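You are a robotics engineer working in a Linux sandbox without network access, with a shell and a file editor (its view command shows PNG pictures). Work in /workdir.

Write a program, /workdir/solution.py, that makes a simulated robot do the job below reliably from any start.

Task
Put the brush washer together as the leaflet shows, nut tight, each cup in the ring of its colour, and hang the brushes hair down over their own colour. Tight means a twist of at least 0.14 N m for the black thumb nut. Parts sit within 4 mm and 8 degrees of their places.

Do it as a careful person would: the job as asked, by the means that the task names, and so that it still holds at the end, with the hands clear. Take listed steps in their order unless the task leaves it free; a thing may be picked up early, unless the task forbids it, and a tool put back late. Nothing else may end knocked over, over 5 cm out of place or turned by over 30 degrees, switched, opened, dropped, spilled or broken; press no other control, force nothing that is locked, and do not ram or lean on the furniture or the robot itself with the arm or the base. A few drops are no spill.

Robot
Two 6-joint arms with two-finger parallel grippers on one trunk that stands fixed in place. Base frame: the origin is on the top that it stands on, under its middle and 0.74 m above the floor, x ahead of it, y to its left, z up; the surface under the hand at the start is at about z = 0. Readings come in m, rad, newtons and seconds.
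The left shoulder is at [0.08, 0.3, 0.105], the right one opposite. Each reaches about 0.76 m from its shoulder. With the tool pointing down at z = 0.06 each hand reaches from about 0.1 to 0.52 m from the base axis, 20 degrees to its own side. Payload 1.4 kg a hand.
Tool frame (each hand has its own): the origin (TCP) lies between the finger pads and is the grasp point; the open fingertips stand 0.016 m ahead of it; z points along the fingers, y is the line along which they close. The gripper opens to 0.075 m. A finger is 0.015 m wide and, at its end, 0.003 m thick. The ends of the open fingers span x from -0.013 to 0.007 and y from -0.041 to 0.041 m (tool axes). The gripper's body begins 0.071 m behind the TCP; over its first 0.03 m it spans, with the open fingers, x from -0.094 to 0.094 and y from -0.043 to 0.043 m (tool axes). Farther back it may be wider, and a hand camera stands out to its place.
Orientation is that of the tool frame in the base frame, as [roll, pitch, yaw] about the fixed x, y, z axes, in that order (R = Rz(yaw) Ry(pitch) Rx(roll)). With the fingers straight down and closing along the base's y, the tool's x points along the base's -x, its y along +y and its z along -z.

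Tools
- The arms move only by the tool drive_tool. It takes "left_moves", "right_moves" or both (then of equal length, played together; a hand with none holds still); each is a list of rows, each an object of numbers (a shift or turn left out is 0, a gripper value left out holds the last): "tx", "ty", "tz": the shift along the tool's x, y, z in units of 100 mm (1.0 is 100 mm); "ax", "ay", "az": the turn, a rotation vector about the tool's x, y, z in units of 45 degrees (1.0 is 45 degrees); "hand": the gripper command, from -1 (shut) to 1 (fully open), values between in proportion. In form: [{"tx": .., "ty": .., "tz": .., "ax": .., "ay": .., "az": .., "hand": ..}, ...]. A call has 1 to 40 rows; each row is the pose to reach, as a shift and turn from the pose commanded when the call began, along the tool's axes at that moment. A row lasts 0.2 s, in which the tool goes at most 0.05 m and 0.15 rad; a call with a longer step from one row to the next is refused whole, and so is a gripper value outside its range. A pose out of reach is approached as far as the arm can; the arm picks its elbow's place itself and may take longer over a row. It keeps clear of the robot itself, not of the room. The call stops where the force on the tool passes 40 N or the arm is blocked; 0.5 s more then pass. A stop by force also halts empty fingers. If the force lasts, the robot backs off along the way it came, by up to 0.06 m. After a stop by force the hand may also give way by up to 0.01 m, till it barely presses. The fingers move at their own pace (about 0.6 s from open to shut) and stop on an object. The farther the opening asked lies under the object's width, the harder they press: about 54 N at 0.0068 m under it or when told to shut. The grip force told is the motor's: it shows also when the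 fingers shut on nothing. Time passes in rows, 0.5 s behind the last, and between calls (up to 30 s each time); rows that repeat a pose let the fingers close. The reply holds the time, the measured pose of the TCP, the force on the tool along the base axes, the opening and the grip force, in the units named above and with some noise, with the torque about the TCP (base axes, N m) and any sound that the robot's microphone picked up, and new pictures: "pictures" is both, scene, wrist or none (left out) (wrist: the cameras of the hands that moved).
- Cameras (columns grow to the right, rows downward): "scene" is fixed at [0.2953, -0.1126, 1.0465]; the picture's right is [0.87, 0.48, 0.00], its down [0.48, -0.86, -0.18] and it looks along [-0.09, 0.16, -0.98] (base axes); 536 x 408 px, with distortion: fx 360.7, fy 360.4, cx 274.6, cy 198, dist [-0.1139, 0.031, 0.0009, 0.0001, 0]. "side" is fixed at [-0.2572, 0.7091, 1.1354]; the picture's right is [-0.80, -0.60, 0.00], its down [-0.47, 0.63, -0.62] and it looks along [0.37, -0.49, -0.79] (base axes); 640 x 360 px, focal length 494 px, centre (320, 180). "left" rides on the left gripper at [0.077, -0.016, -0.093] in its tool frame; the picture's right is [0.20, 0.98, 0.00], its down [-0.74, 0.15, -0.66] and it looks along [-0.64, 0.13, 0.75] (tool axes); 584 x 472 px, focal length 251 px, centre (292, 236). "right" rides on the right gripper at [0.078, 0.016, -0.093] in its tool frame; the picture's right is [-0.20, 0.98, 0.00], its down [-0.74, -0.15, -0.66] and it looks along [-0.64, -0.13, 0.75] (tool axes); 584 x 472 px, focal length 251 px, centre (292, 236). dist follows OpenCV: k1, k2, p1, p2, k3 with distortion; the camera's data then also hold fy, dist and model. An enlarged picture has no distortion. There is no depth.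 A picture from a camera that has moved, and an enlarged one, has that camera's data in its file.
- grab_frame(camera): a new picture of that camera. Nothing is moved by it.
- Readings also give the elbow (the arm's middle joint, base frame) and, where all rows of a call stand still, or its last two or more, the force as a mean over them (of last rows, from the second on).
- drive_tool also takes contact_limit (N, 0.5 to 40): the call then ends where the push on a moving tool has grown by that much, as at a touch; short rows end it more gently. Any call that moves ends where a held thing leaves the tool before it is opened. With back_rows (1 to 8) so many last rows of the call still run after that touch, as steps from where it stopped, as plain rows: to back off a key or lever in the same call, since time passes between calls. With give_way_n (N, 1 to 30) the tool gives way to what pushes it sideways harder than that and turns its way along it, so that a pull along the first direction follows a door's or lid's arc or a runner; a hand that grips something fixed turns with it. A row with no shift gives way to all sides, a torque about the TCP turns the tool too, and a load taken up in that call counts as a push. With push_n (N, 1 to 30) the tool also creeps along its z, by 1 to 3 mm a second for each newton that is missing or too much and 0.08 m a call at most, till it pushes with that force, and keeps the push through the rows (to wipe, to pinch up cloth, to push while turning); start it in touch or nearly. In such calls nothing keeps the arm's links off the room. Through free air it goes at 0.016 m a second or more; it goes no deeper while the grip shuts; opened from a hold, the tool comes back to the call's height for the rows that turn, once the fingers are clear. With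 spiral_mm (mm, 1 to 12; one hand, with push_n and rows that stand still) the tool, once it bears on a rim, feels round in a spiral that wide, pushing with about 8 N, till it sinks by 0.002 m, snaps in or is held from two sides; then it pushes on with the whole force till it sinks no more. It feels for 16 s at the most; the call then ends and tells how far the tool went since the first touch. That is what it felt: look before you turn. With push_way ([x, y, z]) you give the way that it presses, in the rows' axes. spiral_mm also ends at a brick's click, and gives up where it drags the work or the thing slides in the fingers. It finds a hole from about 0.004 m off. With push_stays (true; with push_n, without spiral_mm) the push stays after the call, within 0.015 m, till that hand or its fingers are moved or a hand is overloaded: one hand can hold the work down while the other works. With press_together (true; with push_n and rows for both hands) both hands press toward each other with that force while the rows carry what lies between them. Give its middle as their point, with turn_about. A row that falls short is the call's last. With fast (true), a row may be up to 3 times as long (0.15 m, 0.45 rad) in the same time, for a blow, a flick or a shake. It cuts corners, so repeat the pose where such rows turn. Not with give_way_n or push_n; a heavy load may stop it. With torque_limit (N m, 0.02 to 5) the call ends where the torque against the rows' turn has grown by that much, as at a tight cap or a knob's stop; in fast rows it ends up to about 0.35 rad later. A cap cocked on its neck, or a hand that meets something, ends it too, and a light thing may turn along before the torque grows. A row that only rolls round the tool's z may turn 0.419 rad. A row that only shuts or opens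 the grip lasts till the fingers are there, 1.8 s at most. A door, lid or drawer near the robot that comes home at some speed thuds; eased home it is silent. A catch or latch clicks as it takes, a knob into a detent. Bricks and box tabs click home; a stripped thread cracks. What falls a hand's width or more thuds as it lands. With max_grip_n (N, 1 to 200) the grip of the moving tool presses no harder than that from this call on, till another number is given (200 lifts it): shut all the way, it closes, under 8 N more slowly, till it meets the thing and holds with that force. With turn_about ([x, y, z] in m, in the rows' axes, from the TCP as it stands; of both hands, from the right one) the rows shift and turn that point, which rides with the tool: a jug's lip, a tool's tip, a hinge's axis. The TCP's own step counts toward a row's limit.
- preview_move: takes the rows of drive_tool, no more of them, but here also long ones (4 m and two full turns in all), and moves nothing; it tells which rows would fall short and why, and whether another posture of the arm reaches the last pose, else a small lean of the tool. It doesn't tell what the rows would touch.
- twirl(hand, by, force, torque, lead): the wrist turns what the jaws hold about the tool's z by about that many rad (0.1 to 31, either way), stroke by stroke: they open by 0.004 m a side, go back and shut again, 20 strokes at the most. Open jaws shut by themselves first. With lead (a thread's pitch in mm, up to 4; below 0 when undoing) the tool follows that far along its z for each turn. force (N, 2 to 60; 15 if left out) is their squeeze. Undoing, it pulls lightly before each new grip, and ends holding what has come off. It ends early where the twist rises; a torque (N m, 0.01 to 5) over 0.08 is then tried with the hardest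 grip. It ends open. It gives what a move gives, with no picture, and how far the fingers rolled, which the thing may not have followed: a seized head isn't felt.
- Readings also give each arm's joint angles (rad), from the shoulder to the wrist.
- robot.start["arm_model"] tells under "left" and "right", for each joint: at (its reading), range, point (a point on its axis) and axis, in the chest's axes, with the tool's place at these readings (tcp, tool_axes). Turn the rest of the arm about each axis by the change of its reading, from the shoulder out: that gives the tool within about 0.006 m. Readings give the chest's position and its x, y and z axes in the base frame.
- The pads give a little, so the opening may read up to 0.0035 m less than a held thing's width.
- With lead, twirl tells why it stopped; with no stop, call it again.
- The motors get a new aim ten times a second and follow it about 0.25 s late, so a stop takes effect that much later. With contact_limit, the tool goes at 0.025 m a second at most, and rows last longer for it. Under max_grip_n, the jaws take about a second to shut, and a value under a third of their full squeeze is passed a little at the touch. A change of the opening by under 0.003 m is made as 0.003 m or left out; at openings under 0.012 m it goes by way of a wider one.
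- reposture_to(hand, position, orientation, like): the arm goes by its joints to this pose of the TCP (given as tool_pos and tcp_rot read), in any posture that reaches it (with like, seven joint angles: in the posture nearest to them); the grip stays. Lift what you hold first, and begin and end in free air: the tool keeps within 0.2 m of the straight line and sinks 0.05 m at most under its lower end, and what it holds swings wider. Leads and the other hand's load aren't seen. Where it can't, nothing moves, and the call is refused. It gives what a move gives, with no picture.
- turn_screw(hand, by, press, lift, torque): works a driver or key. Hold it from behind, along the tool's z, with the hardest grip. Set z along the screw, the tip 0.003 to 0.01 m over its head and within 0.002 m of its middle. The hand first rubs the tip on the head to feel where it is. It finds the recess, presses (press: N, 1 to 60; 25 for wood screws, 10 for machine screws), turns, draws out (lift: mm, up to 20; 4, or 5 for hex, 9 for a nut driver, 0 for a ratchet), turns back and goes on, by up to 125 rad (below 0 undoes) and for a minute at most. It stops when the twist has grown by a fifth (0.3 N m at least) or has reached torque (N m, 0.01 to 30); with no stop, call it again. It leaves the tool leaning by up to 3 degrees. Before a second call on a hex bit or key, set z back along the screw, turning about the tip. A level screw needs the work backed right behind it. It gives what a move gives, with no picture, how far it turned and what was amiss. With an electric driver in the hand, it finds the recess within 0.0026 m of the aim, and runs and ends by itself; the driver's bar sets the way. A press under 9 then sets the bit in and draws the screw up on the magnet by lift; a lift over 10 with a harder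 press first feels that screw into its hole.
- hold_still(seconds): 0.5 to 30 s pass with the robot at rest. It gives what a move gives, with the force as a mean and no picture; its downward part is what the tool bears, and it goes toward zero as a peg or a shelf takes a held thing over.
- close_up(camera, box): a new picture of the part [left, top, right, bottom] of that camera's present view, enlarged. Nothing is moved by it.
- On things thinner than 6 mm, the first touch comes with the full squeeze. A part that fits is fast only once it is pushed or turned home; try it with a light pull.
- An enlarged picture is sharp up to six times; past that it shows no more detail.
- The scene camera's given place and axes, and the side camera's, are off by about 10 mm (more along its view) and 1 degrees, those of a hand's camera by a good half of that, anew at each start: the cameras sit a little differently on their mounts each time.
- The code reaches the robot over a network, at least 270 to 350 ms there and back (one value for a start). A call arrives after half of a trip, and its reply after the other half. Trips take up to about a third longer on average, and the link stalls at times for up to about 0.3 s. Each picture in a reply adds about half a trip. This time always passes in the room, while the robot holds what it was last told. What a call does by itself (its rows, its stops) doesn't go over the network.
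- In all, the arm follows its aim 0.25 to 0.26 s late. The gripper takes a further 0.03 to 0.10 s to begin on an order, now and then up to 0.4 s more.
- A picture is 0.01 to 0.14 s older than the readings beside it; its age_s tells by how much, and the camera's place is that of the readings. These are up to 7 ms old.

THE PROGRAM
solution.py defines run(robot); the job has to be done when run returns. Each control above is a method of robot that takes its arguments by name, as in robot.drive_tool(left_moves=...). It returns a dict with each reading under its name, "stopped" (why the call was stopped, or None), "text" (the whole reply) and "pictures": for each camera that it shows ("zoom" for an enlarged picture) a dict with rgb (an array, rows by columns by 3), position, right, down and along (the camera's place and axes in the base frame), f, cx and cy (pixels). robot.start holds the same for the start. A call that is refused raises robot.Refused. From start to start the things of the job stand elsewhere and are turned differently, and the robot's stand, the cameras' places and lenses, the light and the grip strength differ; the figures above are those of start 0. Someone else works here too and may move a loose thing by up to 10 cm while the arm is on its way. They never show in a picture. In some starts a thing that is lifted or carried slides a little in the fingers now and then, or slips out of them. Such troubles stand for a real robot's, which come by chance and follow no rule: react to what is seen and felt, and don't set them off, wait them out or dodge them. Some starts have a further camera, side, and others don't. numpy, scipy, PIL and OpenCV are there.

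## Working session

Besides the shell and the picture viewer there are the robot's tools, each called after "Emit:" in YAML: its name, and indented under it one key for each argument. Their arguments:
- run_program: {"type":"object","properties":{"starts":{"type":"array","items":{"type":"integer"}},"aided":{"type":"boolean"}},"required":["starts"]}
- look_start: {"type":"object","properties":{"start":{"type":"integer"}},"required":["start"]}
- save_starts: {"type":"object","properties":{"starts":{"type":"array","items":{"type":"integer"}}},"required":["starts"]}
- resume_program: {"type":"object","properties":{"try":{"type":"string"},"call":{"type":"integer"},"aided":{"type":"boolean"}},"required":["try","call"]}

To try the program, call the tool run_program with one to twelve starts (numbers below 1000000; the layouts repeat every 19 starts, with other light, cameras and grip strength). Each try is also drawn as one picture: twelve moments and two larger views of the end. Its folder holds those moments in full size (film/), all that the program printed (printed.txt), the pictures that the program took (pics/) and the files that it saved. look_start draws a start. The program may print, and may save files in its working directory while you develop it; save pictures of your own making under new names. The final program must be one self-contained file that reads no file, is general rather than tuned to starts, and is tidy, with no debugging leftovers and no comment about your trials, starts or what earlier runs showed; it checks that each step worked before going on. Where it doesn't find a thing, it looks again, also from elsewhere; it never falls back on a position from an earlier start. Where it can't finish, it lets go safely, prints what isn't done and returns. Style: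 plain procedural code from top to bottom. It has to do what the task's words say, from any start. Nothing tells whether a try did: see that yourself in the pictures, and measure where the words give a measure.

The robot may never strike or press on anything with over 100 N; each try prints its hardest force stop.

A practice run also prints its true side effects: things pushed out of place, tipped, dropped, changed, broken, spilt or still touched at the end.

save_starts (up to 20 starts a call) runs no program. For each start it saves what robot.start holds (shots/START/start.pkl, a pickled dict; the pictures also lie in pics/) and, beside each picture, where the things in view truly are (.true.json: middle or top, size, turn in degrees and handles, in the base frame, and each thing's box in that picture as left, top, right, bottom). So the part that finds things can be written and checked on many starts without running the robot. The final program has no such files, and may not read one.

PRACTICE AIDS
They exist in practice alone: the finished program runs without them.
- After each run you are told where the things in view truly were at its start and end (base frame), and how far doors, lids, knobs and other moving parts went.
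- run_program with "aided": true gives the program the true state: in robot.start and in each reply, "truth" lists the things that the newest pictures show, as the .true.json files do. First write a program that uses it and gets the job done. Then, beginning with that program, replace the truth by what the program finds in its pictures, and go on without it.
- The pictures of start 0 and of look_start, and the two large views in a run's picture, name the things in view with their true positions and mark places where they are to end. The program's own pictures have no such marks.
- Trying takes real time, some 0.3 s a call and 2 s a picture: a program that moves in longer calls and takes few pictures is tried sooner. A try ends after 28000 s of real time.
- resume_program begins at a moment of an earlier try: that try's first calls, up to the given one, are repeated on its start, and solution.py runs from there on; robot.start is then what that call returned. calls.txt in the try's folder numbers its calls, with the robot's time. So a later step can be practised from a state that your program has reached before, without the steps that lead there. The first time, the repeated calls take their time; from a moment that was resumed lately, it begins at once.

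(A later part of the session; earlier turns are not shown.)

View /workdir/runs/040_start166/film.png

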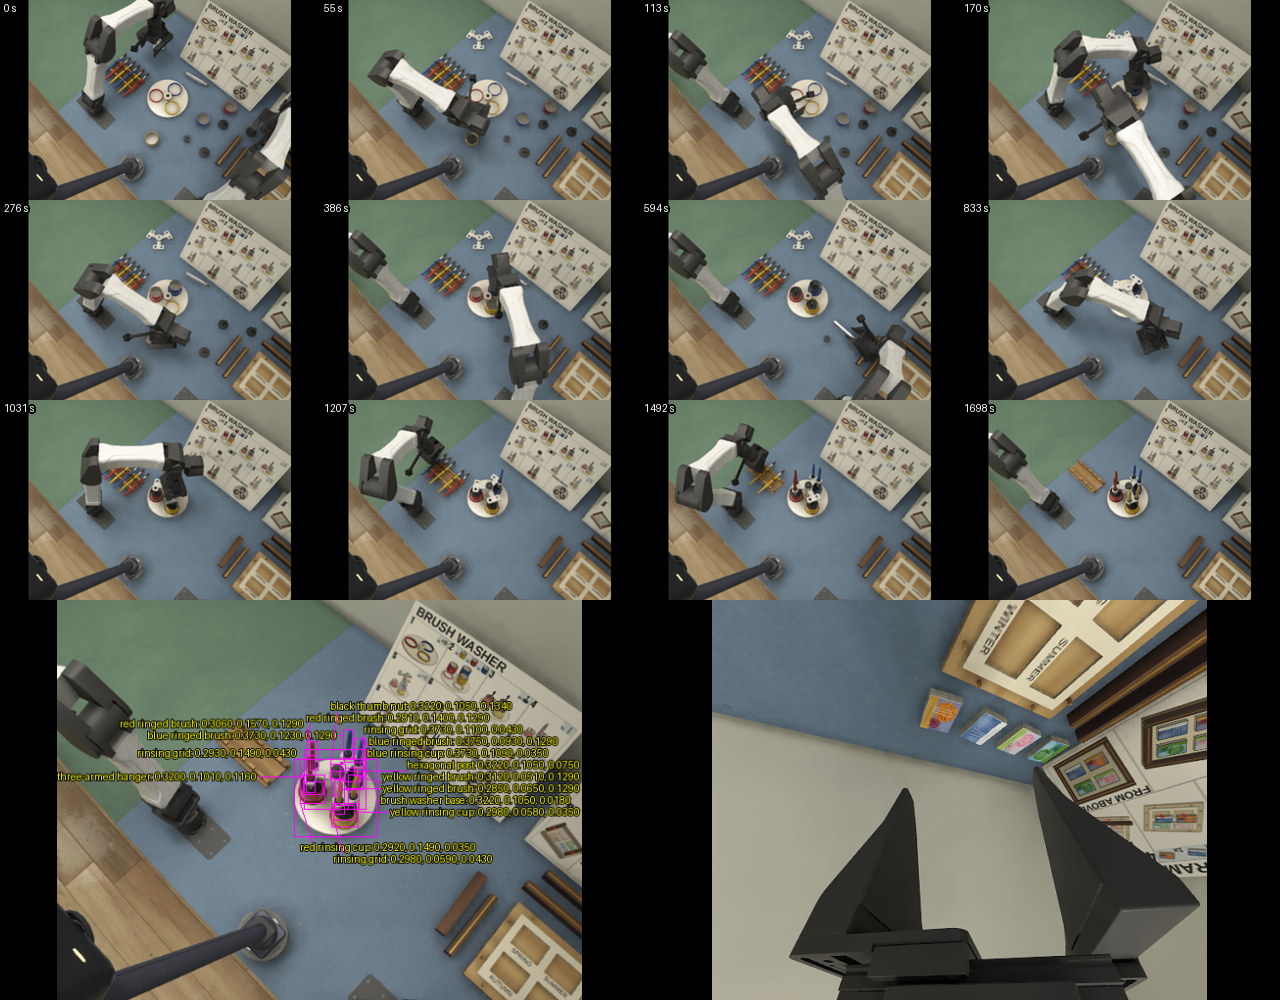

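```bash
cd /workdir; ls runs/040_start166 runs/040_start166/film; ls runs/040_start166/pics | wc -l; ls runs/040_start166/pics | head -150 | tr '\n' ' '; cat runs/040_start166/printed.txt; head -5 runs/040_start166/calls.txt
```

```text
runs/040_start166:
calls.txt
film
film.png
pics
printed.txt
solution.py

runs/040_start166/film:
00_0s.png
01_55s.png
02_113s.png
03_170s.png
04_276s.png
05_386s.png
06_594s.png
07_833s.png
08_1031s.png
09_1207s.png
10_1492s.png
11_1698s.png
388
000_left.json 000_left.png 000_right.json 000_right.png 000_scene.json 000_scene.png 000_side.json 000_side.png 006_zoom.json 006_zoom.png 007_zoom.json 007_zoom.png 009_zoom.json 009_zoom.png 010_zoom.json 010_zoom.png 011_zoom.json 011_zoom.png 012_zoom.json 012_zoom.png 013_zoom.json 013_zoom.png 014_zoom.json 014_zoom.png 015_zoom.json 015_zoom.png 018_zoom.json 018_zoom.png 020_zoom.json 020_zoom.png 024_zoom.json 024_zoom.png 028_zoom.json 028_zoom.png 032_zoom.json 032_zoom.png 036_zoom.json 036_zoom.png 039_zoom.json 039_zoom.png 044_zoom.json 044_zoom.png 046_zoom.json 046_zoom.png 048_zoom.json 048_zoom.png 053_zoom.json 053_zoom.png 056_zoom.json 056_zoom.png 060_zoom.json 060_zoom.png 064_zoom.json 064_zoom.png 068_zoom.json 068_zoom.png 072_zoom.json 072_zoom.png 076_zoom.json 076_zoom.png 082_zoom.json 082_zoom.png 086_zoom.json 086_zoom.png 089_zoom.json 089_zoom.png 091_zoom.json 091_zoom.png 095_zoom.json 095_zoom.png 096_zoom.json 096_zoom.png 097_zoom.json 097_zoom.png 102_zoom.json 102_zoom.png 103_zoom.json 103_zoom.png 113_zoom.json 113_zoom.png 119_zoom.json 119_zoom.png 123_zoom.json 123_zoom.png 126_zoom.json 126_zoom.png 127_zoom.json 127_zoom.png 134_zoom.json 134_zoom.png 135_zoom.json 135_zoom.png 136_zoom.json 136_zoom.png 143_zoom.json 143_zoom.png 144_zoom.json 144_zoom.png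 152_zoom.json 152_zoom.png 158_zoom.json 158_zoom.png 161_zoom.json 161_zoom.png 165_zoom.json 165_zoom.png 166_zoom.json 166_zoom.png 168_zoom.json 168_zoom.png 169_zoom.json 169_zoom.png 170_zoom.json 170_zoom.png 172_zoom.json 172_zoom.png 173_zoom.json 173_zoom.png 174_zoom.json 174_zoom.png 178_zoom.json 178_zoom.png 179_zoom.json 179_zoom.png 188_zoom.json 188_zoom.png 193_zoom.json 193_zoom.png 196_zoom.json 196_zoom.png 200_zoom.json 200_zoom.png 201_zoom.json 201_zoom.png 207_zoom.json 207_zoom.png 208_zoom.json 208_zoom.png 209_zoom.json 209_zoom.png 218_zoom.json 218_zoom.png 219_zoom.json 219_zoom.png 228_zoom.json 228_zoom.png 236_zoom.json 236_zoom.png 239_zoom.json 239_zoom.png Trying to fit in the post: the fingers met something on their way down to the post.
Trying to fit in the post: the fingers met something on their way down to the post.
Trying to fit in the post: the fingers met something on their way down to the post.
Trying to fit in the hanger: the hanger has slipped out of the fingers.
Trying to fit in the first yellow brush: the fingers met something on their way down to the first yellow brush.
Trying to fit in the first yellow brush: the fingers met something on their way down to the first yellow brush.
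Trying to fit in the first yellow brush: the fingers met something on their way down to the first yellow brush.
Trying to fit in the first yellow brush: the fingers met something on their way down to the first yellow brush.
All done.
1 1.1 s reposture_to
2 5.8 s drive_tool
3 6.8 s reposture_to
4 9.9 s drive_tool
5 10.3 s close_up
```

```bash
cd /workdir; cat src/6_job.py
```

```text
# ---------------------------------------------------------------- looking round

def rest(hand):
    """Take the arm out of the way; the other goes first if it bars the way."""
    arm = ARMS[hand]
    if np.abs(arm["q"] - RESTS[hand]).max() > 0.1:
        if arm["watches"] and room_between_arms(hand, np.linspace(arm["q"], RESTS[hand], 30)).min() < 0:
            arm["watches"] = False
            rest(other_hand(hand))
        travel(hand, RESTS[hand])


def work_with(hand):
    """Make room for this hand."""
    rest(other_hand(hand))


def survey():
    """Find all things with the scene camera, whose height is taken from the size of the base."""
    for hand in HANDS:
        rest(hand)
    for thing in THINGS.values():
        thing["pose"] = None
    CELL["rack"] = []
    view = scene_view()
    base = search_table(view, "base", unknown_height=True)
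    if base is not None:
        view["pose"] = CELL["scene"] = along_sight(view, view["pose"], base[:3, 3], 0.0)
    THINGS["leaflet"]["pose"] = find_leaflet(view)
    find_missing(view)


def find_missing(view):
    """Look in a view of the whole table for the things that have not been found yet."""
    for kind in ("base", "cup", "grid", "hanger", "brush", "post", "nut"):
        for name, thing in THINGS.items():
            if thing["kind"] == kind and thing["pose"] is None:
                thing["pose"] = search_table(view, name)
        if kind == "brush":
            note_rack()
    note_area()
    dev_survey(view)  #DEV


def tie_frames(hand):
    """Make the scene camera agree with the left arm on where the base is, and the right arm with both."""
    rest(hand)
    base = THINGS["base"]["pose"]
    seen = search_table(scene_view(base[:3, 3]), "base")
    if seen is None or length((base - seen)[:2, 3]) > 0.05 or abs(gap(seen, base)[5]) > 8 * DEG:
        return
    dev_note("align", gap(seen, base) / ([MM] * 3 + [DEG] * 3))  #DEV
    if hand == "left":
        change = level(base) @ np.linalg.inv(level(seen))
        CELL["scene"] = change @ CELL["scene"]
        CELL["rack"] = [(change @ at, *shape) for at, *shape in CELL["rack"]]
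        for name, thing in THINGS.items():
            if name != "base" and thing["pose"] is not None:
                thing["pose"] = change @ thing["pose"]
    else:
        arm, change = ARMS[hand], level(seen) @ np.linalg.inv(level(base))
        arm["origin"] = carry(change, arm["origin"])
        arm["offsets"][0] += heading(change[:3, 0])
        note_pose("base", change @ base)


def looks_round(near):
    """Pictures of the free hands' cameras, of one part of the table after another."""
    spots = grid_of([0.17, 0.32, 0.47], [-0.25, -0.05, 0.15, 0.33, 0.5], [0.0])
    for spot in [near * [1, 1, 0], *spots[length(spots - near).argsort()]]:
        for hand in sorted(HANDS, key=lambda hand: length(spot - SHOULDERS[hand])):
            postures = [] if ARMS[hand]["holds"] else viewpoints(hand, spot, 1, (0.22, 0.35))
            if postures:
                work_with(hand)
                travel(hand, postures[0], WIDEST)
                yield hand_view(hand)
                break


def looks_from_above(near):
    """Pictures of the scene camera with the arms out of the way: of the part round a point, then of all."""
    for hand in HANDS:
        rest(hand)
    yield scene_view(near)
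    yield scene_view()


def find_rack():
    """The rack slides with all the brushes in it: look for them anew."""
    for hand in HANDS:
        rest(hand)
    names, view = [name for name, thing in THINGS.items() if thing["racked"]], scene_view()
    CELL["rack"] = []
    for name in names:
        THINGS[name].update(pose=None, lost=False, fell=False, failed=[], misled=[])
    for name in names:
        THINGS[name]["pose"] = search_table(view, name)
    note_rack()
    dev_survey(view)  #DEV


def find(name):
    """Look for a thing that is not where it was; from close by first, if the view from above has misled."""
    thing = THINGS[name]
    last = thing["pose"] if thing["pose"] is not None else thing["last"]
    near = np.array([0.3, 0.2, 0.0]) if last is None else last[:3, 3] * [1, 1, 0]
    for looks in (looks_from_above, looks_round)[::-1 if len(thing["failed"]) % 3 == 2 else 1]:
        for view in looks(near):
            pose = search_table(view, name)
            thing["fell"] = name != "base" and last is not None
            if pose is not None:
                note_pose(name, pose)
                thing["lost"] = False
                dev_seen(name, pose, pose)  #DEV
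                return
    thing["misled"] = []
    raise Trouble(f"the {name} is nowhere to be seen")


def look_at(hand, name):
    """Take the thing's pose from the hand's camera. Returns how far it is from where it was thought to be."""
    thing = THINGS[name]
    kind, before = thing["kind"], thing["pose"]
    margin = grid_of([-0.02, 0.02], [-0.02, 0.02], [0.0])[:, None]
    pose = search_near(framed_view(hand, np.vstack(body_of(kind, before) + margin), 2), name)
    if pose is None:
        thing["lost"] = True
        thing["misled"].append(core_of(kind, before))
        raise Trouble(f"the {name} is not where it was")
    if kind in ("cup", "grid", "nut", "brush"):  # the same all round
        pose = pose @ frame(spin(2, -gap(before, pose)[5]))
    note_pose(name, pose)
    dev_seen(name, before, pose)  #DEV
    return length(core_of(kind, pose) - core_of(kind, before)) + 0.06 * length(gap(before, pose)[3:])


def grip_pivot(hand):
    """Frame at the grip, in the tool's: z along the held thing, y across the fingers."""
    arm = ARMS[hand]
    axis, origin = arm["grip"][:3, 2], arm["grip"][:3, 3]
    across = np.cross([0, 1, 0], axis) / length(np.cross([0, 1, 0], axis))
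    pads = np.array([0, 0, 0.008])
    return frame(np.array([across, np.cross(axis, across), axis]).T, origin + axis * (axis @ (pads - origin)))


def look_in_hand(hand, views, spread):
    """Take from the pictures how the held thing sits in the fingers.

    spread: by how many mm it may be off at the grip: along the fingers, across them and along its axis.
    """
    arm, tool = ARMS[hand], tool_pose(hand)
    thing = THINGS[arm["holds"]]
    sights, solids = [(view, thing) for view in views], known_solids([arm["holds"]])
    if thing["kind"] == "post" and arm["width"] < 0.016:  # it has rolled onto two flats
        arm["grip"] = arm["grip"] @ frame(spin(2, (heading(arm["grip"][1, :3]) % (60 * DEG)) - 30 * DEG))
    pivot, held = tool @ grip_pivot(hand), tool @ arm["grip"]
    steps, across = np.arange(-0.012, 0.0121, 0.0015), np.arange(-4, 5) * 0.0015 if spread[1] > 2 else [0.0]
    spread = [*spread, 0.7 * spread[1] ** 0.5, 3, GRIPS[thing["kind"]]["twist"]]
    pose, share = fit(sights, held, spread, pivot, solids, reach=4)
    if share < 0.75:
        turns = [spin(1, turn * DEG) for turn in range(-24, 25, 3)]
        turns += [spin(2, turn * DEG) for turn in range(-56, 57, 4) if thing["kind"] == "hanger"]
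        shifts = grid_of(steps, across, steps) @ pivot[:3, :3].T
        trials = [(pivot @ frame(turn) @ np.linalg.inv(pivot) @ held, shifts) for turn in turns]
        for start in [start for view in views for start in scan(view, thing, trials, 0.0015, keep=2)]:
            other = fit(sights, start, spread, pivot, solids)
            if other[1] > share + 0.1:
                pose, share = other
    dev_held(hand, views, pose, share, gap(pivot, pose @ np.linalg.inv(held) @ pivot))  #DEV
    if share > 0.4:
        arm["grip"] = np.linalg.inv(tool) @ pose


# ---------------------------------------------------------------- taking and setting down

def check_hold(hand):
    """Raise if the thing has left the fingers."""
    arm = ARMS[hand]
    name = arm["holds"]
    if name and arm["squeeze"] < 3:
        take_readings(CELL["robot"].hold_still(seconds=1.0))
    if name and arm["width"] < 0.55 * GRIPS[THINGS[name]["kind"]]["width"] * MM:
        THINGS[name].update(last=tool_pose(hand) @ arm["grip"], lost=True, fell=True)
        arm["holds"] = None
        dev_note("SLIP", name, THINGS[name]["last"][:3, 3] / MM)  #DEV
        raise Trouble(f"the {name} has slipped out of the fingers")


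def pick(hand, name, grip):
    arm, thing = ARMS[hand], THINGS[name]
    sizes = GRIPS[thing["kind"]]
    work_with(hand)
    tool = thing["pose"] @ np.linalg.inv(grip)
    thing["failed"].append((hand, tool))
    worth, opening = approach_ratings(hand, name, tool[None], False)
    if worth <= 0:
        opening = approach_ratings(hand, name, tool[None], True)[1]
    travel(hand, joints_for(hand, raised(tool, HOVER)), opening)
    off = look_at(hand, name)
    if 0.01 < off <= 0.02:
        slide(hand, raised(thing["pose"] @ np.linalg.inv(grip), HOVER))
        off = look_at(hand, name)
    if off > 0.02:
        thing["failed"].pop()
        thing.update(fell=True, lost=thing["racked"])
        raise Trouble(f"the {name} has been moved")
    tool = thing["pose"] @ np.linalg.inv(grip)
    settle(hand, raised(tool, 0.4 * HOVER), (3.5, 3.5, 4))
    settle(hand, tool, (2, 2, 2.5), blocked=7)
    if tool_pose(hand)[2, 3] > tool[2, 3] + 0.005:
        slide(hand, raised(tool, HOVER))
        raise Trouble(f"the fingers met something on their way down to the {name}")
    width = set_fingers(hand, 0, sizes["force"])
    dev_note("gripped", name, hand, width / MM, gap(tool, tool_pose(hand)) / ([MM] * 3 + [DEG] * 3), "tilt/lean", np.arcsin(tool[2, :2]) / DEG)  #DEV
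    if not -4.5 < width / MM - sizes["width"] < 2:
        set_fingers(hand, opening)
        slide(hand, raised(tool, HOVER))
        thing["fell"] = True
        raise Trouble(f"the fingers have not got the {name}")
    arm.update(holds=name, grip=np.linalg.inv(tool_pose(hand)) @ thing["pose"])
    pivot = grip_pivot(hand)  # the pads centre the thing and set it square
    square = frame(pivot[:3, :3] @ spin(0, np.arcsin(pivot[1, 2])), pivot[:3, 3] * [1, 0, 1])
    arm["grip"] = square @ np.linalg.inv(pivot) @ arm["grip"]
    thing.update(pose=None, fell=False, racked=False, seated=False, failed=[], misled=[], searches=0, jams=0)
    free = shifted(tool, 0.012 * UP)
    follow(hand, [*straight_line(hand, tool_pose(hand), free), *straight_line(hand, free, raised(tool, HOVER), 0.012)])
    check_hold(hand)
    look_in_hand(hand, [framed_view(hand, body_of(thing["kind"], tool_pose(hand) @ arm["grip"]))], (2, 0.4, 2))


def let_go(hand):
    """Open the fingers a little and draw them clear of the thing."""
    arm = ARMS[hand]
    thing = THINGS[arm["holds"]]
    thing["pose"], arm["holds"] = tool_pose(hand) @ arm["grip"], None
    set_fingers(hand, min(WIDEST, (GRIPS[thing["kind"]]["width"] + 11) * MM))
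    draw_clear(hand)


def lay_down(hand, name):
    """Set the held thing on the table, to take it anew."""
    work_with(hand)
    tool, pose = relay_spot(hand, name, seat_of(name))
    travel(hand, joints_for(hand, shifted(tool, HOVER * UP)))
    slide(hand, shifted(tool, 0.012 * UP))
    stays_over = lower_to(hand, shifted(tool, -0.002 * UP))
    dev_note("laid", name, gap(tool, tool_pose(hand)) / ([MM] * 3 + [DEG] * 3))  #DEV
    if stays_over > 0.012:
        slide(hand, shifted(tool, HOVER * UP))
        CELL["felt"].append(tube(0, 30, 0, 30, frame(p=pose[:3, 3] * [1, 1, 0])))
        raise Trouble("something lies on the spot")
    let_go(hand)
    THINGS[name].update(pose=pose, fell=True)
    look_at(hand, name)


def lower_and_let_go(hand, name):
    """Set the held thing on whatever is right under it."""
    tool = tool_pose(hand)
    height = lowest_point(THINGS[name]["kind"], tool @ ARMS[hand]["grip"])
    path = straight_line(hand, tool, shifted(tool, -height * UP))
    follow(hand, [ARMS[hand]["q"], *path[joint_room(path) > 0]], contact_limit=8)
    let_go(hand)


def seat_of(name):
    thing = THINGS[name]
    return THINGS[thing["host"]]["pose"] @ thing["seat"]


def place_watcher(hand, name, home, views):
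    """Bring the other hand's camera to where it sees the held thing and its seat, from a side that the views lack."""
    arm, watcher, kind = ARMS[hand], other_hand(hand), THINGS[name]["kind"]
    entry, base = carry(seat_of(name), GRIPS[kind]["depth"] * MM * UP), THINGS["base"]["pose"]
    spots = np.vstack([carry(tool_pose(hand) @ arm["grip"], np.array(BULK[kind])[:12, :3] * MM), [entry] * 4])
    edge = carry(base, circle(85, 12, "any", 12)[:, :3] * MM)
    balls = robot_balls(hand, arm["q"], hand_balls(hand, arm["width"]))
    solids = known_solids([name, THINGS[name]["host"]])
    postures = view_postures(watcher, (entry + base[:3, 3]) / 2, (0.26, 0.52), (0, 75), [joints_for(hand, home)])
    scores, ways = np.zeros(len(postures)), np.zeros((len(postures), 3))
    for k, q in enumerate(postures):
        tool = tool_pose(watcher, q)
        lens = dict(CELL["lenses"][watcher], pose=tool @ ARMS[watcher]["mount"])
        eye, fingers = lens["pose"][:3, 3], placed_balls(tool, hand_balls(watcher, WIDEST - 0.01, camera=False))
        seen = [in_picture(lens, project(lens, points)) & ~hidden(points, eye, in_the_way, np.r_[balls, fingers])
                for points, in_the_way in ((spots, solids), (edge, []))]
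        ways[k] = unit(eye - entry)
        scores[k] = (seen[0].mean() * seen[1].mean() * np.clip(0.4 + 1.5 * ways[k, 2], 0, 1)
                     * (1 - 0.08 * length(q - ARMS[watcher]["q"])))
    if views:
        scores *= np.abs(np.sin(heading(ways) - heading(views[-1]["pose"][:3, 3] - entry)))
    else:
        scores *= (scores * np.abs(np.sin(heading(ways)[:, None] - heading(ways)))).max(1, initial=0) ** 0.5
    dev_note("watcher", len(postures), scores.max(initial=0))  #DEV
    if scores.max(initial=0) > 0.1:
        travel(watcher, postures[scores.argmax()], WIDEST)
        ARMS[watcher]["watches"] = True


def watcher_view(hand, points):
    """A picture of the watching hand's camera, whose place is taken from the washer in it; None if that fails."""
    watcher, base = other_hand(hand), THINGS["base"]
    if not ARMS[watcher]["watches"]:
        return None
    view = framed_view(watcher, np.vstack([points, carry(base["pose"], circle(80, 12, "any", 8)[:, :3] * MM)]))
    seen = search_near(view, "base", loose=True)
    if seen is None:
        return None
    dev_note("watched", DEV["best"][2], gap(base["pose"], seen) / ([MM] * 3 + [DEG] * 3))  #DEV
    return dict(view, pose=base["pose"] @ np.linalg.inv(seen) @ view["pose"])


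def own_view(hand, point):
    """A picture of the working hand's camera, from which the washer's pose is taken; None if it is not in it."""
    view = hand_view(hand, point, 1.15)
    seen = search_near(view, "base")
    if seen is None or length(gap(THINGS["base"]["pose"], seen)[3:]) > 5 * DEG:
        return None
    dev_seen("base", THINGS["base"]["pose"], seen)  #DEV
    note_pose("base", seen)
    return view


def sight_seat(hand, name, home):
    """Look at the washer and the held thing together, from two sides if possible."""
    arm, thing, tool = ARMS[hand], THINGS[name], tool_pose(hand)
    thing["pose"] = tool @ arm["grip"]
    try:
        middle = (seat_of(name)[:3, 3] + THINGS["base"]["pose"][:3, 3] + 2 * tool[:3, 3]) / 4
        own = None if thing["kind"] == "brush" else own_view(hand, middle)  # over a brush the fingers hide the washer
        views = [own] if own else []
        for count in range(3):
            if len(views) < 2 and (count or not ARMS[other_hand(hand)]["watches"]):
                place_watcher(hand, name, home, views)
            if len(views) < 2:
                views += filter(None, [watcher_view(hand, body_of(thing["kind"], thing["pose"]))])
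        if not views:
            THINGS["base"]["lost"] = True
            raise Trouble("the washer is not where it was")
        grip_point = (tool @ grip_pivot(hand))[:3, 3]
        close = [framed_view(hand, body_of(thing["kind"], thing["pose"]))] if own else []
        look_in_hand(hand, views + close, (2, 1, 2) if own else (5, 5, 4))
        thing["pose"] = tool @ arm["grip"]
        if thing["host"] != "base":
            refit_part(thing["host"], views)
        if not own:  # what seems a shift in the fingers is one between arm and washer
            shift = (grip_point - (tool @ grip_pivot(hand))[:3, 3]) * [1, 1, 0]
            arm["grip"] = np.linalg.inv(tool) @ shifted(thing["pose"], shift)
            note_pose("base", shifted(THINGS["base"]["pose"], shift))
    finally:
        thing["pose"] = None


def refit_part(name, views):
    """Take from the views how a seated part stands within its play."""
    part = THINGS[name]
    fits = [fit([(view, part) for view in views], part["pose"] @ frame(spin(2, turn * DEG)),
                [1.5, 1.5, 1, 0.5, 0.5, 3], solids=known_solids([name]), reach=4)
            for turn in ((0, -5, 5, -10) if part["kind"] == "hanger" else [0])]
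    pose, share = max(fits, key=lambda item: item[1])
    dev_checked(views, name, pose, share, np.r_[(pose - part["pose"])[:3, 3], gap(part["pose"], pose)[5]])  #DEV
    if share > SEATED_FITS[part["kind"]]:
        part["pose"] = pose


def bring_over_seat(hand, name):
    """Hold the thing just over its seat. Returns the tool's pose with the thing home."""
    arm, sizes, planned = ARMS[hand], GRIPS[THINGS[name]["kind"]], seat_of(name)
    tool, depth = best_seat_pose(hand, name, planned, arm["grip"])[1], sizes["depth"] * MM
    turn = np.linalg.inv(planned) @ tool @ arm["grip"]
    work_with(hand)
    travel(hand, joints_for(hand, within_reach(hand, shifted(tool, (depth + 0.02) * UP))))
    for allowed in (1, 1, 1.4, 2, 3):
        sight_seat(hand, name, tool)
        check_hold(hand)
        seat = seat_of(name)
        if sizes["turns"] > 10:  # a round thing need not turn with its seat
            seat = frame(planned[:3, :3], seat[:3, 3])
        tool = level(seat, seat[2, 3]) @ turn @ np.linalg.inv(arm["grip"])
        above = shifted(tool, (depth + 0.005) * UP)
        off = gap(tool_pose(hand) @ arm["grip"], above @ arm["grip"])
        dev_note("over", name, off / ([MM] * 3 + [DEG] * 3))  #DEV
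        if length(off[:2]) > 0.02 or length(off[3:]) > 12 * DEG:
            raise Trouble(f"the {name} is far from its seat")
        if (room_between_arms(hand, joints_for(hand, np.array([above, tool]))) < 0.04).any():
            travel(other_hand(hand), RESTS[other_hand(hand)])
        if max(length(off[:2]) / 0.002, abs(off[2]) / 0.005, length(off[3:]) / (2.5 * DEG)) < allowed:
            return tool
        settle(hand, within_reach(hand, above), (1.2, 1.2, 2.5))
    raise Trouble(f"the {name} does not come to rest over its seat")


def insert(hand, name):
    """Lower the held thing into its seat, trying round about where it does not go in, and let go of it."""
    kind = THINGS[name]["kind"]
    depth = GRIPS[kind]["depth"] * MM
    aim = tool = bring_over_seat(hand, name)
    seat = (tool @ ARMS[hand]["grip"])[:3, 3]
    wiggle = 2.5 * DEG * (GRIPS[kind]["turns"] < 10)
    tries = [(spin(2, 2.4 * k)[:, 0] * 0.7 * (k + 1.5) ** 0.5 * MM, (k % 3 - 1) * wiggle) for k in range(14)]
    for stage, height in enumerate((*np.arange(depth - 0.01, 0.004, -0.015), -0.003)):
        while lower_to(hand, shifted(aim, height * UP)) > 0.0058:
            lifted = (tool_pose(hand)[2, 3] - tool[2, 3] + 0.004) * UP
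            dev_note("blocked", name, height / MM, (tool_pose(hand) - tool)[:3, 3] / MM, np.array(DEV["reply"][hand + "_ft_force"]))  #DEV
            if not tries or kind == "grid" and 0.012 < lifted[2] < depth - 0.002:  # halfway in, it must be askew
                slide(hand, within_reach(hand, shifted(tool, (depth + 0.015) * UP)))
                raise Trouble(f"the {name} does not go into its seat")
            above, (aside, turn) = shifted(aim, lifted), tries.pop(0)
            aim = shifted(turned_about(tool, seat, turn), aside)
            follow(hand, [*straight_line(hand, tool_pose(hand), above, 0.003), joints_for(hand, shifted(aim, lifted))])
        if kind == "brush" and stage == 1:
            aside = true_hanger(name)
            aim, tool = shifted(aim, aside), shifted(tool, aside)
            slide(hand, shifted(aim, height * UP), 0.003)
    dev_note("lowered", name, (tool_pose(hand) - tool)[:3, 3] / MM, np.array(DEV["reply"][hand + "_ft_force"]))  #DEV
    let_go(hand)
    check_seated(hand, name)


def true_hanger(brush):
    """The hanger has play on its post. Returns the shift of a brush in its hole that turns it square over the cups."""
    hanger, before = THINGS["hanger"], seat_of(brush)
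    twist = gap(hanger["pose"], THINGS["base"]["pose"])[5]
    dev_note("twist", twist / DEG)  #DEV
    hanger["pose"] = hanger["pose"] @ frame(spin(2, twist))
    return (seat_of(brush) - before)[:3, 3] * [1, 1, 0]


def lower_to(hand, goal):
    """Go down to the goal. Returns by how much the tool stays over it."""
    slide(hand, goal, 0.004)
    check_hold(hand)
    return tool_pose(hand)[2, 3] - goal[2, 3]


def is_seated(name, views):
    """Whether the views show the thing in its seat; a brush hangs with more play, and one good view of it will do."""
    thing, seat = THINGS[name], seat_of(name)
    trials, steps = [(views, seat, SEATED_FITS[thing["kind"]])], np.arange(-4, 5) * 0.002
    if thing["kind"] == "brush":
        trials += [([view], start, 0.65) for view in views
                   for start in scan(view, thing, [(seat, grid_of(steps, steps, [0.0]))], 0.002, keep=1)]
    for some, start, enough in trials:
        pose, share = fit([(view, thing) for view in some], start, [2] * 5 + [3 * (GRIPS[thing["kind"]]["turns"] < 10)],
                          solids=known_solids([name]), reach=4)
        off = np.r_[pose[:3, 3] - start[:3, 3], np.arccos(min(1, pose[2, 2]))]
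        dev_checked(some, name, pose, share, off)  #DEV
        if share > enough and length(off[:3]) < 0.004 and off[3] < 7 * DEG:
            return True
    return False


def check_seated(hand, name):
    """See that the thing is in its seat: from where the hands are, and if in doubt from other sides too."""
    thing = THINGS[name]
    thing.update(pose=seat_of(name), seated=False)
    middle = core_of(thing["kind"], thing["pose"])
    views = [own_view(hand, middle), watcher_view(hand, body_of(thing["kind"], thing["pose"]))]
    seated = is_seated(name, [view for view in views if view])
    if not seated:
        work_with(hand)
        for q in viewpoints(hand, middle / [1, 1, 2], 3, (0.22, 0.32)):
            if not seated:
                travel(hand, q, WIDEST)
                thing["pose"] = seat_of(name)
                seated = is_seated(name, [view for view in [own_view(hand, middle)] if view])
    thing.update(pose=seat_of(name), seated=seated, lost=not seated, fell=not seated)
    if not seated:
        raise Trouble(f"the {name} is not in its seat")


def fit_in(name):
    """Take a thing to its seat, or to a spot from which it can be taken there."""
    thing, hand = THINGS[name], holder_of(name)
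    if name == "nut":
        thing["seat"] = NUT_SET
    if hand is None:
        if thing["lost"] or thing["pose"] is None:
            thing["searches"] += 1
            if thing["fell"] and thing["searches"] % 4 == 3:  # it may have dropped into its seat
                return check_seated(HANDS[thing["searches"] // 4 % 2], name)
            if thing["racked"] and thing["searches"] % 4 == 1:
                find_rack()
        if thing["lost"] or thing["pose"] is None:
            find(name)
        worth, hand, grip = best_grasp(name, thing["pose"], seat_of(name))
        if worth < DETOUR:
            by_way_of_table = best_grasp(name, thing["pose"], None)
            if DETOUR * by_way_of_table[0] > worth:
                _, hand, grip = by_way_of_table
        if hand is None:
            thing["lost"] = True
            thing["failed"].append((None, thing["pose"]))
            thing["misled"].append(core_of(thing["kind"], thing["pose"]))
            raise Trouble(f"no hand can take the {name}")
        pick(hand, name, grip)
    dev_mark("holding " + name)  #DEV
    if thing["jams"] < 3 and best_seat_pose(hand, name, seat_of(name), ARMS[hand]["grip"])[0] > 0:
        thing["jams"] += 1
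        insert(hand, name)
    else:
        lay_down(hand, name)


def holder_of(name):
    return next((hand for hand in HANDS if ARMS[hand]["holds"] == name), None)


def turn_nut(hand, stroke):
    """Grip the nut, turn it through the stroke and go back. Returns the turn, and whether the twist ended it."""
    arm, sizes = ARMS[hand], GRIPS["nut"]
    path = joints_for(hand, stroke)
    gripped = abs(set_fingers(hand, 0, sizes["force"]) / MM - sizes["width"]) < 4
    stop = gripped and follow(hand, path[1:], torque_limit=NUT_TWIST)
    reached = length(path - arm["q"]).argmin()
    dev_note("stroke", reached, len(path), stop, np.array(DEV["reply"][hand + "_moment"]) * 10, np.array(DEV["reply"][hand + "_ft_force"]), (tool_pose(hand) - stroke[reached])[:3, 3] / MM)  #DEV
    set_fingers(hand, sizes["open"] * MM)
    if not gripped:
        slide(hand, within_reach(hand, shifted(stroke[0], 0.04 * UP)))
        check_seated(hand, "nut")
        raise Trouble("the fingers have not got the nut")
    if stop:
        renew_aim(hand)
    follow(hand, [*path[reached:0:-2], path[0]], fast=True)
    return abs(gap(stroke[0], stroke[reached])[5]), bool(stop) and "torque" in stop


def tighten(name):
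    """Run the nut down its thread until it twice resists the full twist from the start of a stroke."""
    nut = THINGS[name]
    hand, stroke = best_stroke(THINGS["hanger"]["pose"] @ NUT_HOME)
    work_with(hand)
    planned = seat_of(name)
    ARMS[hand]["grip"] = np.linalg.inv(stroke[0]) @ planned
    travel(hand, joints_for(hand, within_reach(hand, shifted(stroke[0], 0.04 * UP))), GRIPS["nut"]["open"] * MM)
    if look_at(hand, "base") > 0.02:
        raise Trouble("the washer has been moved")
    stroke = shifted(stroke, (seat_of(name) - planned)[:3, 3])
    settle(hand, stroke[0], (1.5, 1.5, 2.5))
    firm = turned = 0
    while firm < 2 and turned < 60:
        turn, twisted = turn_nut(hand, stroke)
        firm, turned = (firm + 1) * (twisted and turn < 0.4), turned + max(turn, 0.5)
        nut["seat"] = frame(p=np.maximum(nut["seat"][:3, 3] - NUT_PITCH * turn / (2 * np.pi) * UP, NUT_HOME[:3, 3]))
    dev_note("turned", turned)  #DEV
    slide(hand, within_reach(hand, shifted(stroke[0], 0.04 * UP)))
    if firm < 2:
        raise Trouble("the nut does not get tight")
    nut["seat"] = NUT_HOME
    check_seated(hand, name)
    CELL["tight"] = True


# ---------------------------------------------------------------- the job

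def start_up(robot):
    cv2.setNumThreads(1)
    pictures = robot.start["pictures"]
    CELL.update(robot=robot, rng=np.random.default_rng(0), rack=[], felt=[], area=np.zeros((1, 3)), tight=False,
                scene=camera_pose(pictures["scene"]),
                lenses={camera: lens_of(picture) for camera, picture in pictures.items()})
    for hand in HANDS:
        ARMS[hand] = dict(offsets=np.zeros(6), origin=SHOULDERS[hand], holds=None, grip=None, watches=False)
    take_readings(robot.start)
    for hand in HANDS:
        mount = np.linalg.inv(tool_pose(hand)) @ camera_pose(pictures[hand])
        ARMS[hand].update(told_mount=mount, mount=mount)
        forget_aim(hand)

    def add(name, kind, colour=None, host=None, seat=None):
        THINGS[name] = dict(kind=kind, colour=colour, host=host, seat=seat, pose=None, last=None,
                            lost=False, fell=False, racked=kind == "brush", seated=False,
                            failed=[], misled=[], searches=0, jams=0)

    add("leaflet", "leaflet")
    add("base", "base")
    for k, colour in enumerate(COLOURS):
        add(f"{colour} cup", "cup", colour, "base", around(k, 52) @ frame(p=[0, 0, 0.012]))
    for k, colour in enumerate(COLOURS):
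        add(f"grid for the {colour} cup", "grid", None, "base", around(k, 52) @ frame(p=[0, 0, 0.016]))
    add("post", "post", None, "base", frame(p=[0, 0, 0.012]))
    add("hanger", "hanger", None, "post", frame(p=[0, 0, 0.094]))
    add("nut", "nut", None, "hanger", NUT_SET)
    for k, colour in enumerate(COLOURS):
        for which, side in zip(("first", "second"), (-1, 1) if k < 2 else (1, -1)):
            seat = around(k, 52) @ frame(p=[0, side * 0.015, -0.0615])
            add(f"{which} {colour} brush", "brush", colour, "hanger", seat)


def calibrate(hand):
    work_with(hand)
    if THINGS["base"]["pose"] is None or THINGS["base"]["lost"]:
        find("base")
    THINGS["base"]["lost"] = True
    calibrate_camera(hand)
    calibrate_arm(hand)
    THINGS["base"]["lost"] = False


def prepare():
    survey()
    for hand in HANDS:
        if not any(attempt(f"calibrate the {hand} arm", calibrate, hand) for _ in range(4)):
            raise Trouble(f"the {hand} arm is not calibrated")
        if any(thing["host"] and thing["pose"] is None for thing in THINGS.values()):
            find_missing(scene_view())  # the resting arm may have covered them
        tie_frames(hand)
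```

```bash
cd /workdir; R=runs/040_start166; awk '$2>380 && $2<840' $R/calls.txt | awk '{printf "%s:%s:%s ", $1,$2,substr($4,1,3)}'; echo; python3 dev/mont.py /tmp/m.png 2 1.2 $R/film/05_386s.png $R/film/06_594s.png $R/film/07_833s.png $R/film/11_1698s.png; cat src/5_plan.py
```

```text
188:384.5:dri 189:386.3:rep 190:392.6:dri 191:393.6:rep 192:402.7:dri 193:404.6:dri 194:405.0:clo 195:407.4:dri 196:409.2:dri 197:410.3:dri 198:411.3:dri 199:413.2:dri 200:415.4:dri 201:415.8:clo 202:417.1:rep 203:421.4:dri 204:421.7:clo 205:423.9:rep 206:428.6:dri 207:428.9:clo 208:429.5:clo 209:431.5:dri 210:432.5:dri 211:433.6:dri 212:434.0:clo 213:434.9:clo 214:435.4:clo 215:437.9:dri 216:438.9:dri 217:440.0:dri 218:440.3:clo 219:441.3:clo 220:441.9:clo 221:443.9:dri 222:445.5:dri 223:447.4:dri 224:449.2:dri 225:451.6:dri 226:451.9:clo 227:452.5:clo 228:453.9:rep 229:458.6:dri 230:460.1:rep 231:466.6:dri 232:467.7:rep 233:473.2:dri 234:473.5:clo 235:476.0:dri 236:477.9:dri 237:479.9:dri 238:482.2:dri 239:482.5:clo 240:483.9:rep 241:487.7:dri 242:488.0:clo 243:489.6:rep 244:495.5:dri 245:495.8:clo 246:496.4:clo 247:498.1:dri 248:498.5:clo 249:499.1:clo 250:499.7:clo 251:502.4:dri 252:504.1:dri 253:505.9:dri 254:507.3:dri 255:509.7:dri 256:510.0:clo 257:510.6:clo 258:512.0:rep 259:517.9:dri 260:519.2:rep 261:524.9:dri 262:526.0:rep 263:534.1:dri 264:534.4:clo 265:537.4:dri 266:538.6:dri 267:539.7:dri 268:541.5:dri 269:543.4:dri 270:545.6:dri 271:545.9:clo 272:560.1:rep 273:563.9:dri 274:566.1:dri 275:567.4:dri 276:568.9:dri 277:571.2:dri 278:571.6:clo 279:574.1:rep 280:583.0:dri 281:584.2:dri 282:585.3:rep 283:589.6:dri 284:590.0:clo 285:593.7:dri 286:595.5:dri 287:597.8:dri 288:599.0:rep 289:600.3:dri 290:600.6:clo 291:604.0:dri 292:605.9:dri 293:608.2:dri 294:609.4:rep 295:610.7:dri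 296:611.0:clo 297:614.6:dri 298:616.7:dri 299:619.1:dri 300:620.7:rep 301:629.8:dri 302:631.4:dri 303:631.7:clo 304:635.0:dri 305:636.9:dri 306:638.7:dri 307:641.0:dri 308:641.3:clo 309:652.5:rep 310:658.3:dri 311:660.6:dri 312:662.2:dri 313:663.7:dri 314:666.0:dri 315:666.4:clo 316:668.8:rep 317:673.3:dri 318:674.4:rep 319:683.3:dri 320:683.6:clo 321:686.7:dri 322:688.6:dri 323:690.4:dri 324:692.7:dri 325:693.0:clo 326:694.4:rep 327:704.2:dri 328:704.6:clo 329:706.1:rep 330:712.8:dri 331:713.1:clo 332:713.6:clo 333:715.2:dri 334:716.5:dri 335:717.5:dri 336:718.6:dri 337:719.6:dri 338:720.0:clo 339:720.5:clo 340:721.1:clo 341:723.1:dri 342:724.7:dri 343:726.2:dri 344:728.6:dri 345:728.9:clo 346:729.5:clo 347:730.9:rep 348:737.6:dri 349:738.7:rep 350:747.1:dri 351:747.4:clo 352:750.1:dri 353:752.0:dri 354:754.0:dri 355:756.3:dri 356:758.1:hol 357:759.0:rep 358:764.9:dri 359:765.2:clo 360:766.9:rep 361:772.8:dri 362:773.1:clo 363:776.3:dri 364:778.1:dri 365:780.0:dri 366:782.2:dri 367:782.5:clo 368:783.9:rep 369:788.9:dri 370:789.3:clo 371:791.2:rep 372:797.1:dri 373:797.5:clo 374:798.1:clo 375:800.0:dri 376:801.2:dri 377:802.3:dri 378:802.6:clo 379:803.2:clo 380:803.8:clo 381:805.7:dri 382:807.3:dri 383:808.6:dri 384:810.4:dri 385:812.8:dri 386:813.1:clo 387:814.1:clo 388:815.6:rep 389:821.5:dri 390:822.7:rep 391:829.9:dri 392:830.2:clo 393:832.7:dri 394:834.6:dri 395:836.8:dri 396:839.1:dri 397:839.4:clo 
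# ---------------------------------------------------------------- grasps

# at: places of the grip on the thing's axis; spare: others, to move it on the table;
# below: how far the fingertips reach under the grip;
# width and open: finger opening on the thing and on the way to it; force: squeeze in N;
# depth: how far the thing goes into its seat; turns: its equal turns about its axis;
# twist: how many degrees it may turn about that axis as the fingers close;
# slack: how many degrees short of a stance it may be let go, to tip into it by itself.
GRIPS = {
    "cup": dict(at=[35], spare=[12], below=11, width=54, open=75, force=14,
                depth=7, turns=24, twist=0, slack=18),
    "grid": dict(at=[47], spare=[], below=8, width=12, open=30, force=45,
                 depth=41, turns=24, twist=0, slack=35),
    "post": dict(at=[80, 68], spare=[45, 15], below=6, width=18.4, open=38, force=45,
                 depth=24, turns=6, twist=8, slack=0),
    "hanger": dict(at=[16.5], spare=[], below=5, width=31.5, open=50, force=35,
                   depth=32, turns=3, twist=3, slack=0),
    "nut": dict(at=[11], spare=[], below=5.5, width=28, open=46, force=25,
                depth=6, turns=24, twist=0, slack=18),
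    "brush": dict(at=[94, 132], spare=[58, 30], below=7, width=10.5, open=24, force=30,
                  depth=71.5, turns=36, twist=0, slack=0),
}
HOVER = 0.065
DETOUR = 0.04  # what a grasp is worth that only serves to set the thing down anew
NUT_SET = frame(p=[0, 0, 0.026])  # the nut over the hanger: set on its stud, and tight
NUT_HOME = frame(p=[0, 0, 0.020])
NUT_PITCH = 0.001
NUT_TWIST = 0.22  # N m


def holding_poses(kind, pose, yaw, tilt, at):
    """Tool poses with these headings and tilts that hold the thing at these places on its axis."""
    R = pointing_down(yaw, tilt)
    points = pose[:3, 3] + at[:, None] * pose[:3, 2]
    below = np.minimum(GRIPS[kind]["below"] * MM, points[:, 2] - 0.002)
    bite = 0.016 - (below - 0.0062 * np.abs(np.sin(tilt))) / np.cos(tilt)
    return frame(R, points - bite[:, None] * R[:, :, 2])


def grasp_poses(kind, pose, to_table):
    """Tool poses that hold the thing where it stands or lies, and how plain each is, from 0 to 1."""
    sizes, usual = GRIPS[kind], stance_of(kind, pose) == LOOKS[kind]["stances"][0]
    yaws = heading(pose[:3, 2]) * (abs(pose[2, 2]) < 0.995) + np.arange(0, 360, 180 if is_lying(pose) else 15) * DEG
    if kind == "hanger":  # its hub has six flats
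        yaws = heading(pose[:3, 0]) + np.arange(6) * 60 * DEG
    tilts = np.arange(-45, 56, 5) if is_lying(pose) or not usual else np.array([0, 8, 16, 24, 32, 40, -12])
    places = sizes["at"] + sizes["spare"] * (to_table or not usual)
    leans = np.arange(-36, 37, 12) if kind == "brush" and is_lying(pose) else [0]
    yaw, tilt, at, lean = grid_of(yaws, tilts * DEG, places, np.multiply(leans, DEG)).T
    poses = pose @ frame(spin(2, lean)) @ np.linalg.inv(pose) @ holding_poses(kind, pose, yaw, tilt, at * MM)
    balls = placed_balls(poses, hand_balls("left", (sizes["width"] + 2) * MM, camera=False))
    along = 0.003 * pose[:3, 2] * (kind == "brush")  # its collar has to stay clear of the fingers
    fits = room_for(balls, solids_of(kind, shifted(pose, along))) > -0.001
    askew = np.abs(poses[:, :3, 1] @ pose[:3, 2])
    plain = 1 - 0.6 * np.abs(lean) - 0.3 * np.abs(tilt) * (not is_lying(pose)) - 2 * askew
    return poses[fits], (plain * np.where(np.isin(at, sizes["at"]) | (not usual), 1, 0.5))[fits]


def approach_ratings(hand, name, poses, narrow):
    """How well the hand can come down on the thing in each pose, and its opening for that.

    narrow: the fingers are only just open, and may graze what the thing lies against.
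    """
    sizes = GRIPS[THINGS[name]["kind"]]
    if narrow:
        return 0.3 * rating(hand, poses, (0, 0.025, HOVER), sizes["width"] * MM, [name]), (sizes["width"] + 9) * MM
    return rating(hand, poses, (0, 0.025, HOVER), sizes["open"] * MM, [name]), sizes["open"] * MM


def rating(hand, poses, rises, opening, without, margin=0.02):
    """How well the hand can work at each pose and at these heights over it; under 0 it cannot."""
    q = np.stack([joints_for(hand, raised(poses, rise)) for rise in rises])
    bent = np.nan_to_num(q[..., 2]).min(0) - STRETCHED
    score = np.minimum((joint_room(q).min(0) - margin) / 0.2, bent / 0.7).clip(max=1)
    for row in q:
        able = np.flatnonzero(score > 0)
        if len(able):
            free = clearances(hand, row[able], opening, without=without, alone=True).min(1)
            score[able] = np.minimum(score[able], 0.1 + free / 0.01)
    return score


def best_seat_pose(hand, name, seat, grip):
    """Best of the thing's equal turns in which to set it into its seat: (rating, tool pose)."""
    kind = THINGS[name]["kind"]
    sizes = GRIPS[kind]
    poses = seat @ frame(spin(2, np.arange(sizes["turns"]) * 2 * np.pi / sizes["turns"])) @ np.linalg.inv(grip)
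    top = sizes["depth"] * MM + 0.008
    score = rating(hand, poses, (0, top / 2, top), (sizes["width"] + 11) * MM, [name])
    if kind in ("post", "brush"):  # better with room to draw the hand back
        back = rating(hand, poses @ frame(p=[0, 0, -0.03]), [0.0], (sizes["width"] + 11) * MM, [name])
        score = np.where(back > 0, score, 0.3 * score)
    to_middle = THINGS["base"]["pose"][:2, 3] - seat[:2, 3]
    score = np.where(score > 0, score + 0.02 * (1 - poses[:, :2, 0] @ to_middle / 0.3), score)
    return score.max() * (kind in ("post", "brush") or grip[2, 2] < -0.73), poses[score.argmax()]


def setting_down(kind, grip, stance, yaws):
    """For each heading of the tool: its pose to let the held thing go over the origin, and the thing's pose
    at rest; and how far the thing has to drop because the fingers meet the table first."""
    held = np.arctan2(-grip[0, 2], -grip[2, 2])
    tilt = held - np.copysign(stance * DEG, held)
    slack = GRIPS[kind]["slack"] * DEG
    short = tilt - np.clip(tilt - np.clip(tilt, -20 * DEG, 30 * DEG), -slack, slack)
    tools, rests = (frame(pointing_down(yaws, angle)) for angle in (short, tilt))
    tools = shifted(tools, onto_table(kind, tools @ grip))
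    balls = placed_balls(tools, hand_balls("left", GRIPS[kind]["width"] * MM, camera=False))
    drop = (0.001 + balls[..., 3] - balls[..., 2]).max().clip(0)
    return shifted(tools, drop * UP), shifted(rests @ grip, onto_table(kind, rests @ grip)), drop


def ways_down(kind, grip):
    """The stances in which the thing, held like this, can be set on the table, each with a rating."""
    ways = []
    for rank, stance in enumerate(LOOKS[kind]["stances"]):
        tool, _, drop = setting_down(kind, grip, stance, 0.0)
        if drop < 0.006 and tool[2, 2] < -0.55:
            ways.append((0.3 ** rank * tool[2, 2] ** 2 * (1 - 100 * drop), stance))
    return sorted(ways)[::-1]


def within_reach(hand, tool):
    """The pose, or one with the held thing in the same place and the tool tilted until the arm can reach it."""
    grip = ARMS[hand]["grip"]
    point = (tool @ grip)[:3, 3]
    sideways = np.cross(point - SHOULDERS[hand], UP) / length((point - SHOULDERS[hand])[:2])
    for tilt in np.arange(0, 26) * DEG:
        pose = frame(p=point) @ nudge(np.r_[0, 0, 0, tilt * sideways]) @ frame(p=-point) @ tool
        if joint_room(joints_for(hand, pose)) > 0.005:
            return pose
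    raise Trouble("the pose is out of reach")


def best_grasp(name, pose, seat):
    """Best way to take a thing from its pose to a seat, or else to the table: (rating, hand, pose in the tool)."""
    kind = THINGS[name]["kind"]
    poses, plain = grasp_poses(kind, pose, seat is None)
    grips = np.linalg.inv(poses) @ pose
    best = (0, None, None)
    for hand in HANDS:
        score = plain * np.max([approach_ratings(hand, name, poses, narrow)[0] for narrow in {False, seat is None}], 0)
        for failed_hand, tool in THINGS[name]["failed"]:
            score[(length(gap(tool, poses) * [8, 8, 8, 1, 1, 1]) < 0.5) & (failed_hand == hand)] *= 0.3
        tried = set()
        for k in np.argsort(-score):
            if score[k] <= best[0]:
                break
            axis = tuple(grips[k, :3, 2:].round(3).ravel())
            if axis in tried and GRIPS[kind]["turns"] > 6:
                continue
            tried.add(axis)
            if seat is None:
                onward = max([worth for worth, _ in ways_down(kind, grips[k])], default=0)
            else:
                onward = min(1, best_seat_pose(hand, name, seat, grips[k])[0])
            best = max(best, (score[k] * onward, hand, grips[k]), key=lambda item: item[0])
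    return best


def best_stroke(pose):
    """The hand and the tool poses for a long clockwise turn round the nut, with little tilt."""
    best = (0, None, None)
    for hand in HANDS:
        for tilt in np.array([0, 5, 10, 16, 24, -8, -16]) * DEG:
            poses = holding_poses("nut", pose, *grid_of(-np.arange(80) * 0.12, tilt, GRIPS["nut"]["at"][0] * MM).T)
            able = rating(hand, poses, [0.0], GRIPS["nut"]["open"] * MM, ["nut"], margin=0.04) > 0
            for run in np.split(np.arange(len(poses)), np.flatnonzero(np.diff(able)) + 1):
                run = run[max(0, len(run) // 2 - 13):][:26]
                best = max(best, (able[run].sum() * (1 - abs(tilt)), hand, poses[run]), key=lambda item: item[0])
    if best[0] < 4:
        raise Trouble("no hand can turn the nut")
    return best[1:]


def relay_spot(hand, name, seat):
    """Where to set the held thing down so that it can be taken further: (tool pose, the thing's pose at rest)."""
    kind, grip = THINGS[name]["kind"], ARMS[hand]["grip"]
    places = grid_of(np.arange(0.14, 0.5, 0.02), np.arange(-0.15, 0.46, 0.02), [0.0])[:, None]
    best = (0, None, None)
    for worth, stance in ways_down(kind, grip):
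        tools, rests = (shifted(poses, places).reshape(-1, 4, 4)
                        for poses in setting_down(kind, grip, stance, np.arange(24) * 15 * DEG)[:2])
        able = np.flatnonzero((joint_room(joints_for(hand, tools)) > 0.1) & (beyond_area(core_of(kind, rests)) < -0.03))
        able = CELL["rng"].permutation(able)[:1500]
        able = able[room_of(name, rests[able]) > 0.022][:200] if len(able) else able
        scores = rating(hand, tools[able], (0, 0.03, HOVER), (GRIPS[kind]["width"] + 11) * MM, [name])
        for score, k in sorted(zip(scores[scores > 0].round(1), able[scores > 0]), key=lambda item: -item[0])[:40]:
            if worth * score > best[0]:
                onward = best_grasp(name, rests[k], seat)[0] or 0.03 * best_grasp(name, rests[k], None)[0]
                best = max(best, (worth * score * onward, tools[k], rests[k]), key=lambda item: item[0])
            if best[0] > 0.6 * worth * score:
                break
    if best[1] is None:
        raise Trouble(f"there is no place to lay the {name} down")
    dev_note("relay", name, best[0], best[2][:3, 3] / MM, best[2][:3, 2])  #DEV
    return best[1:]
```

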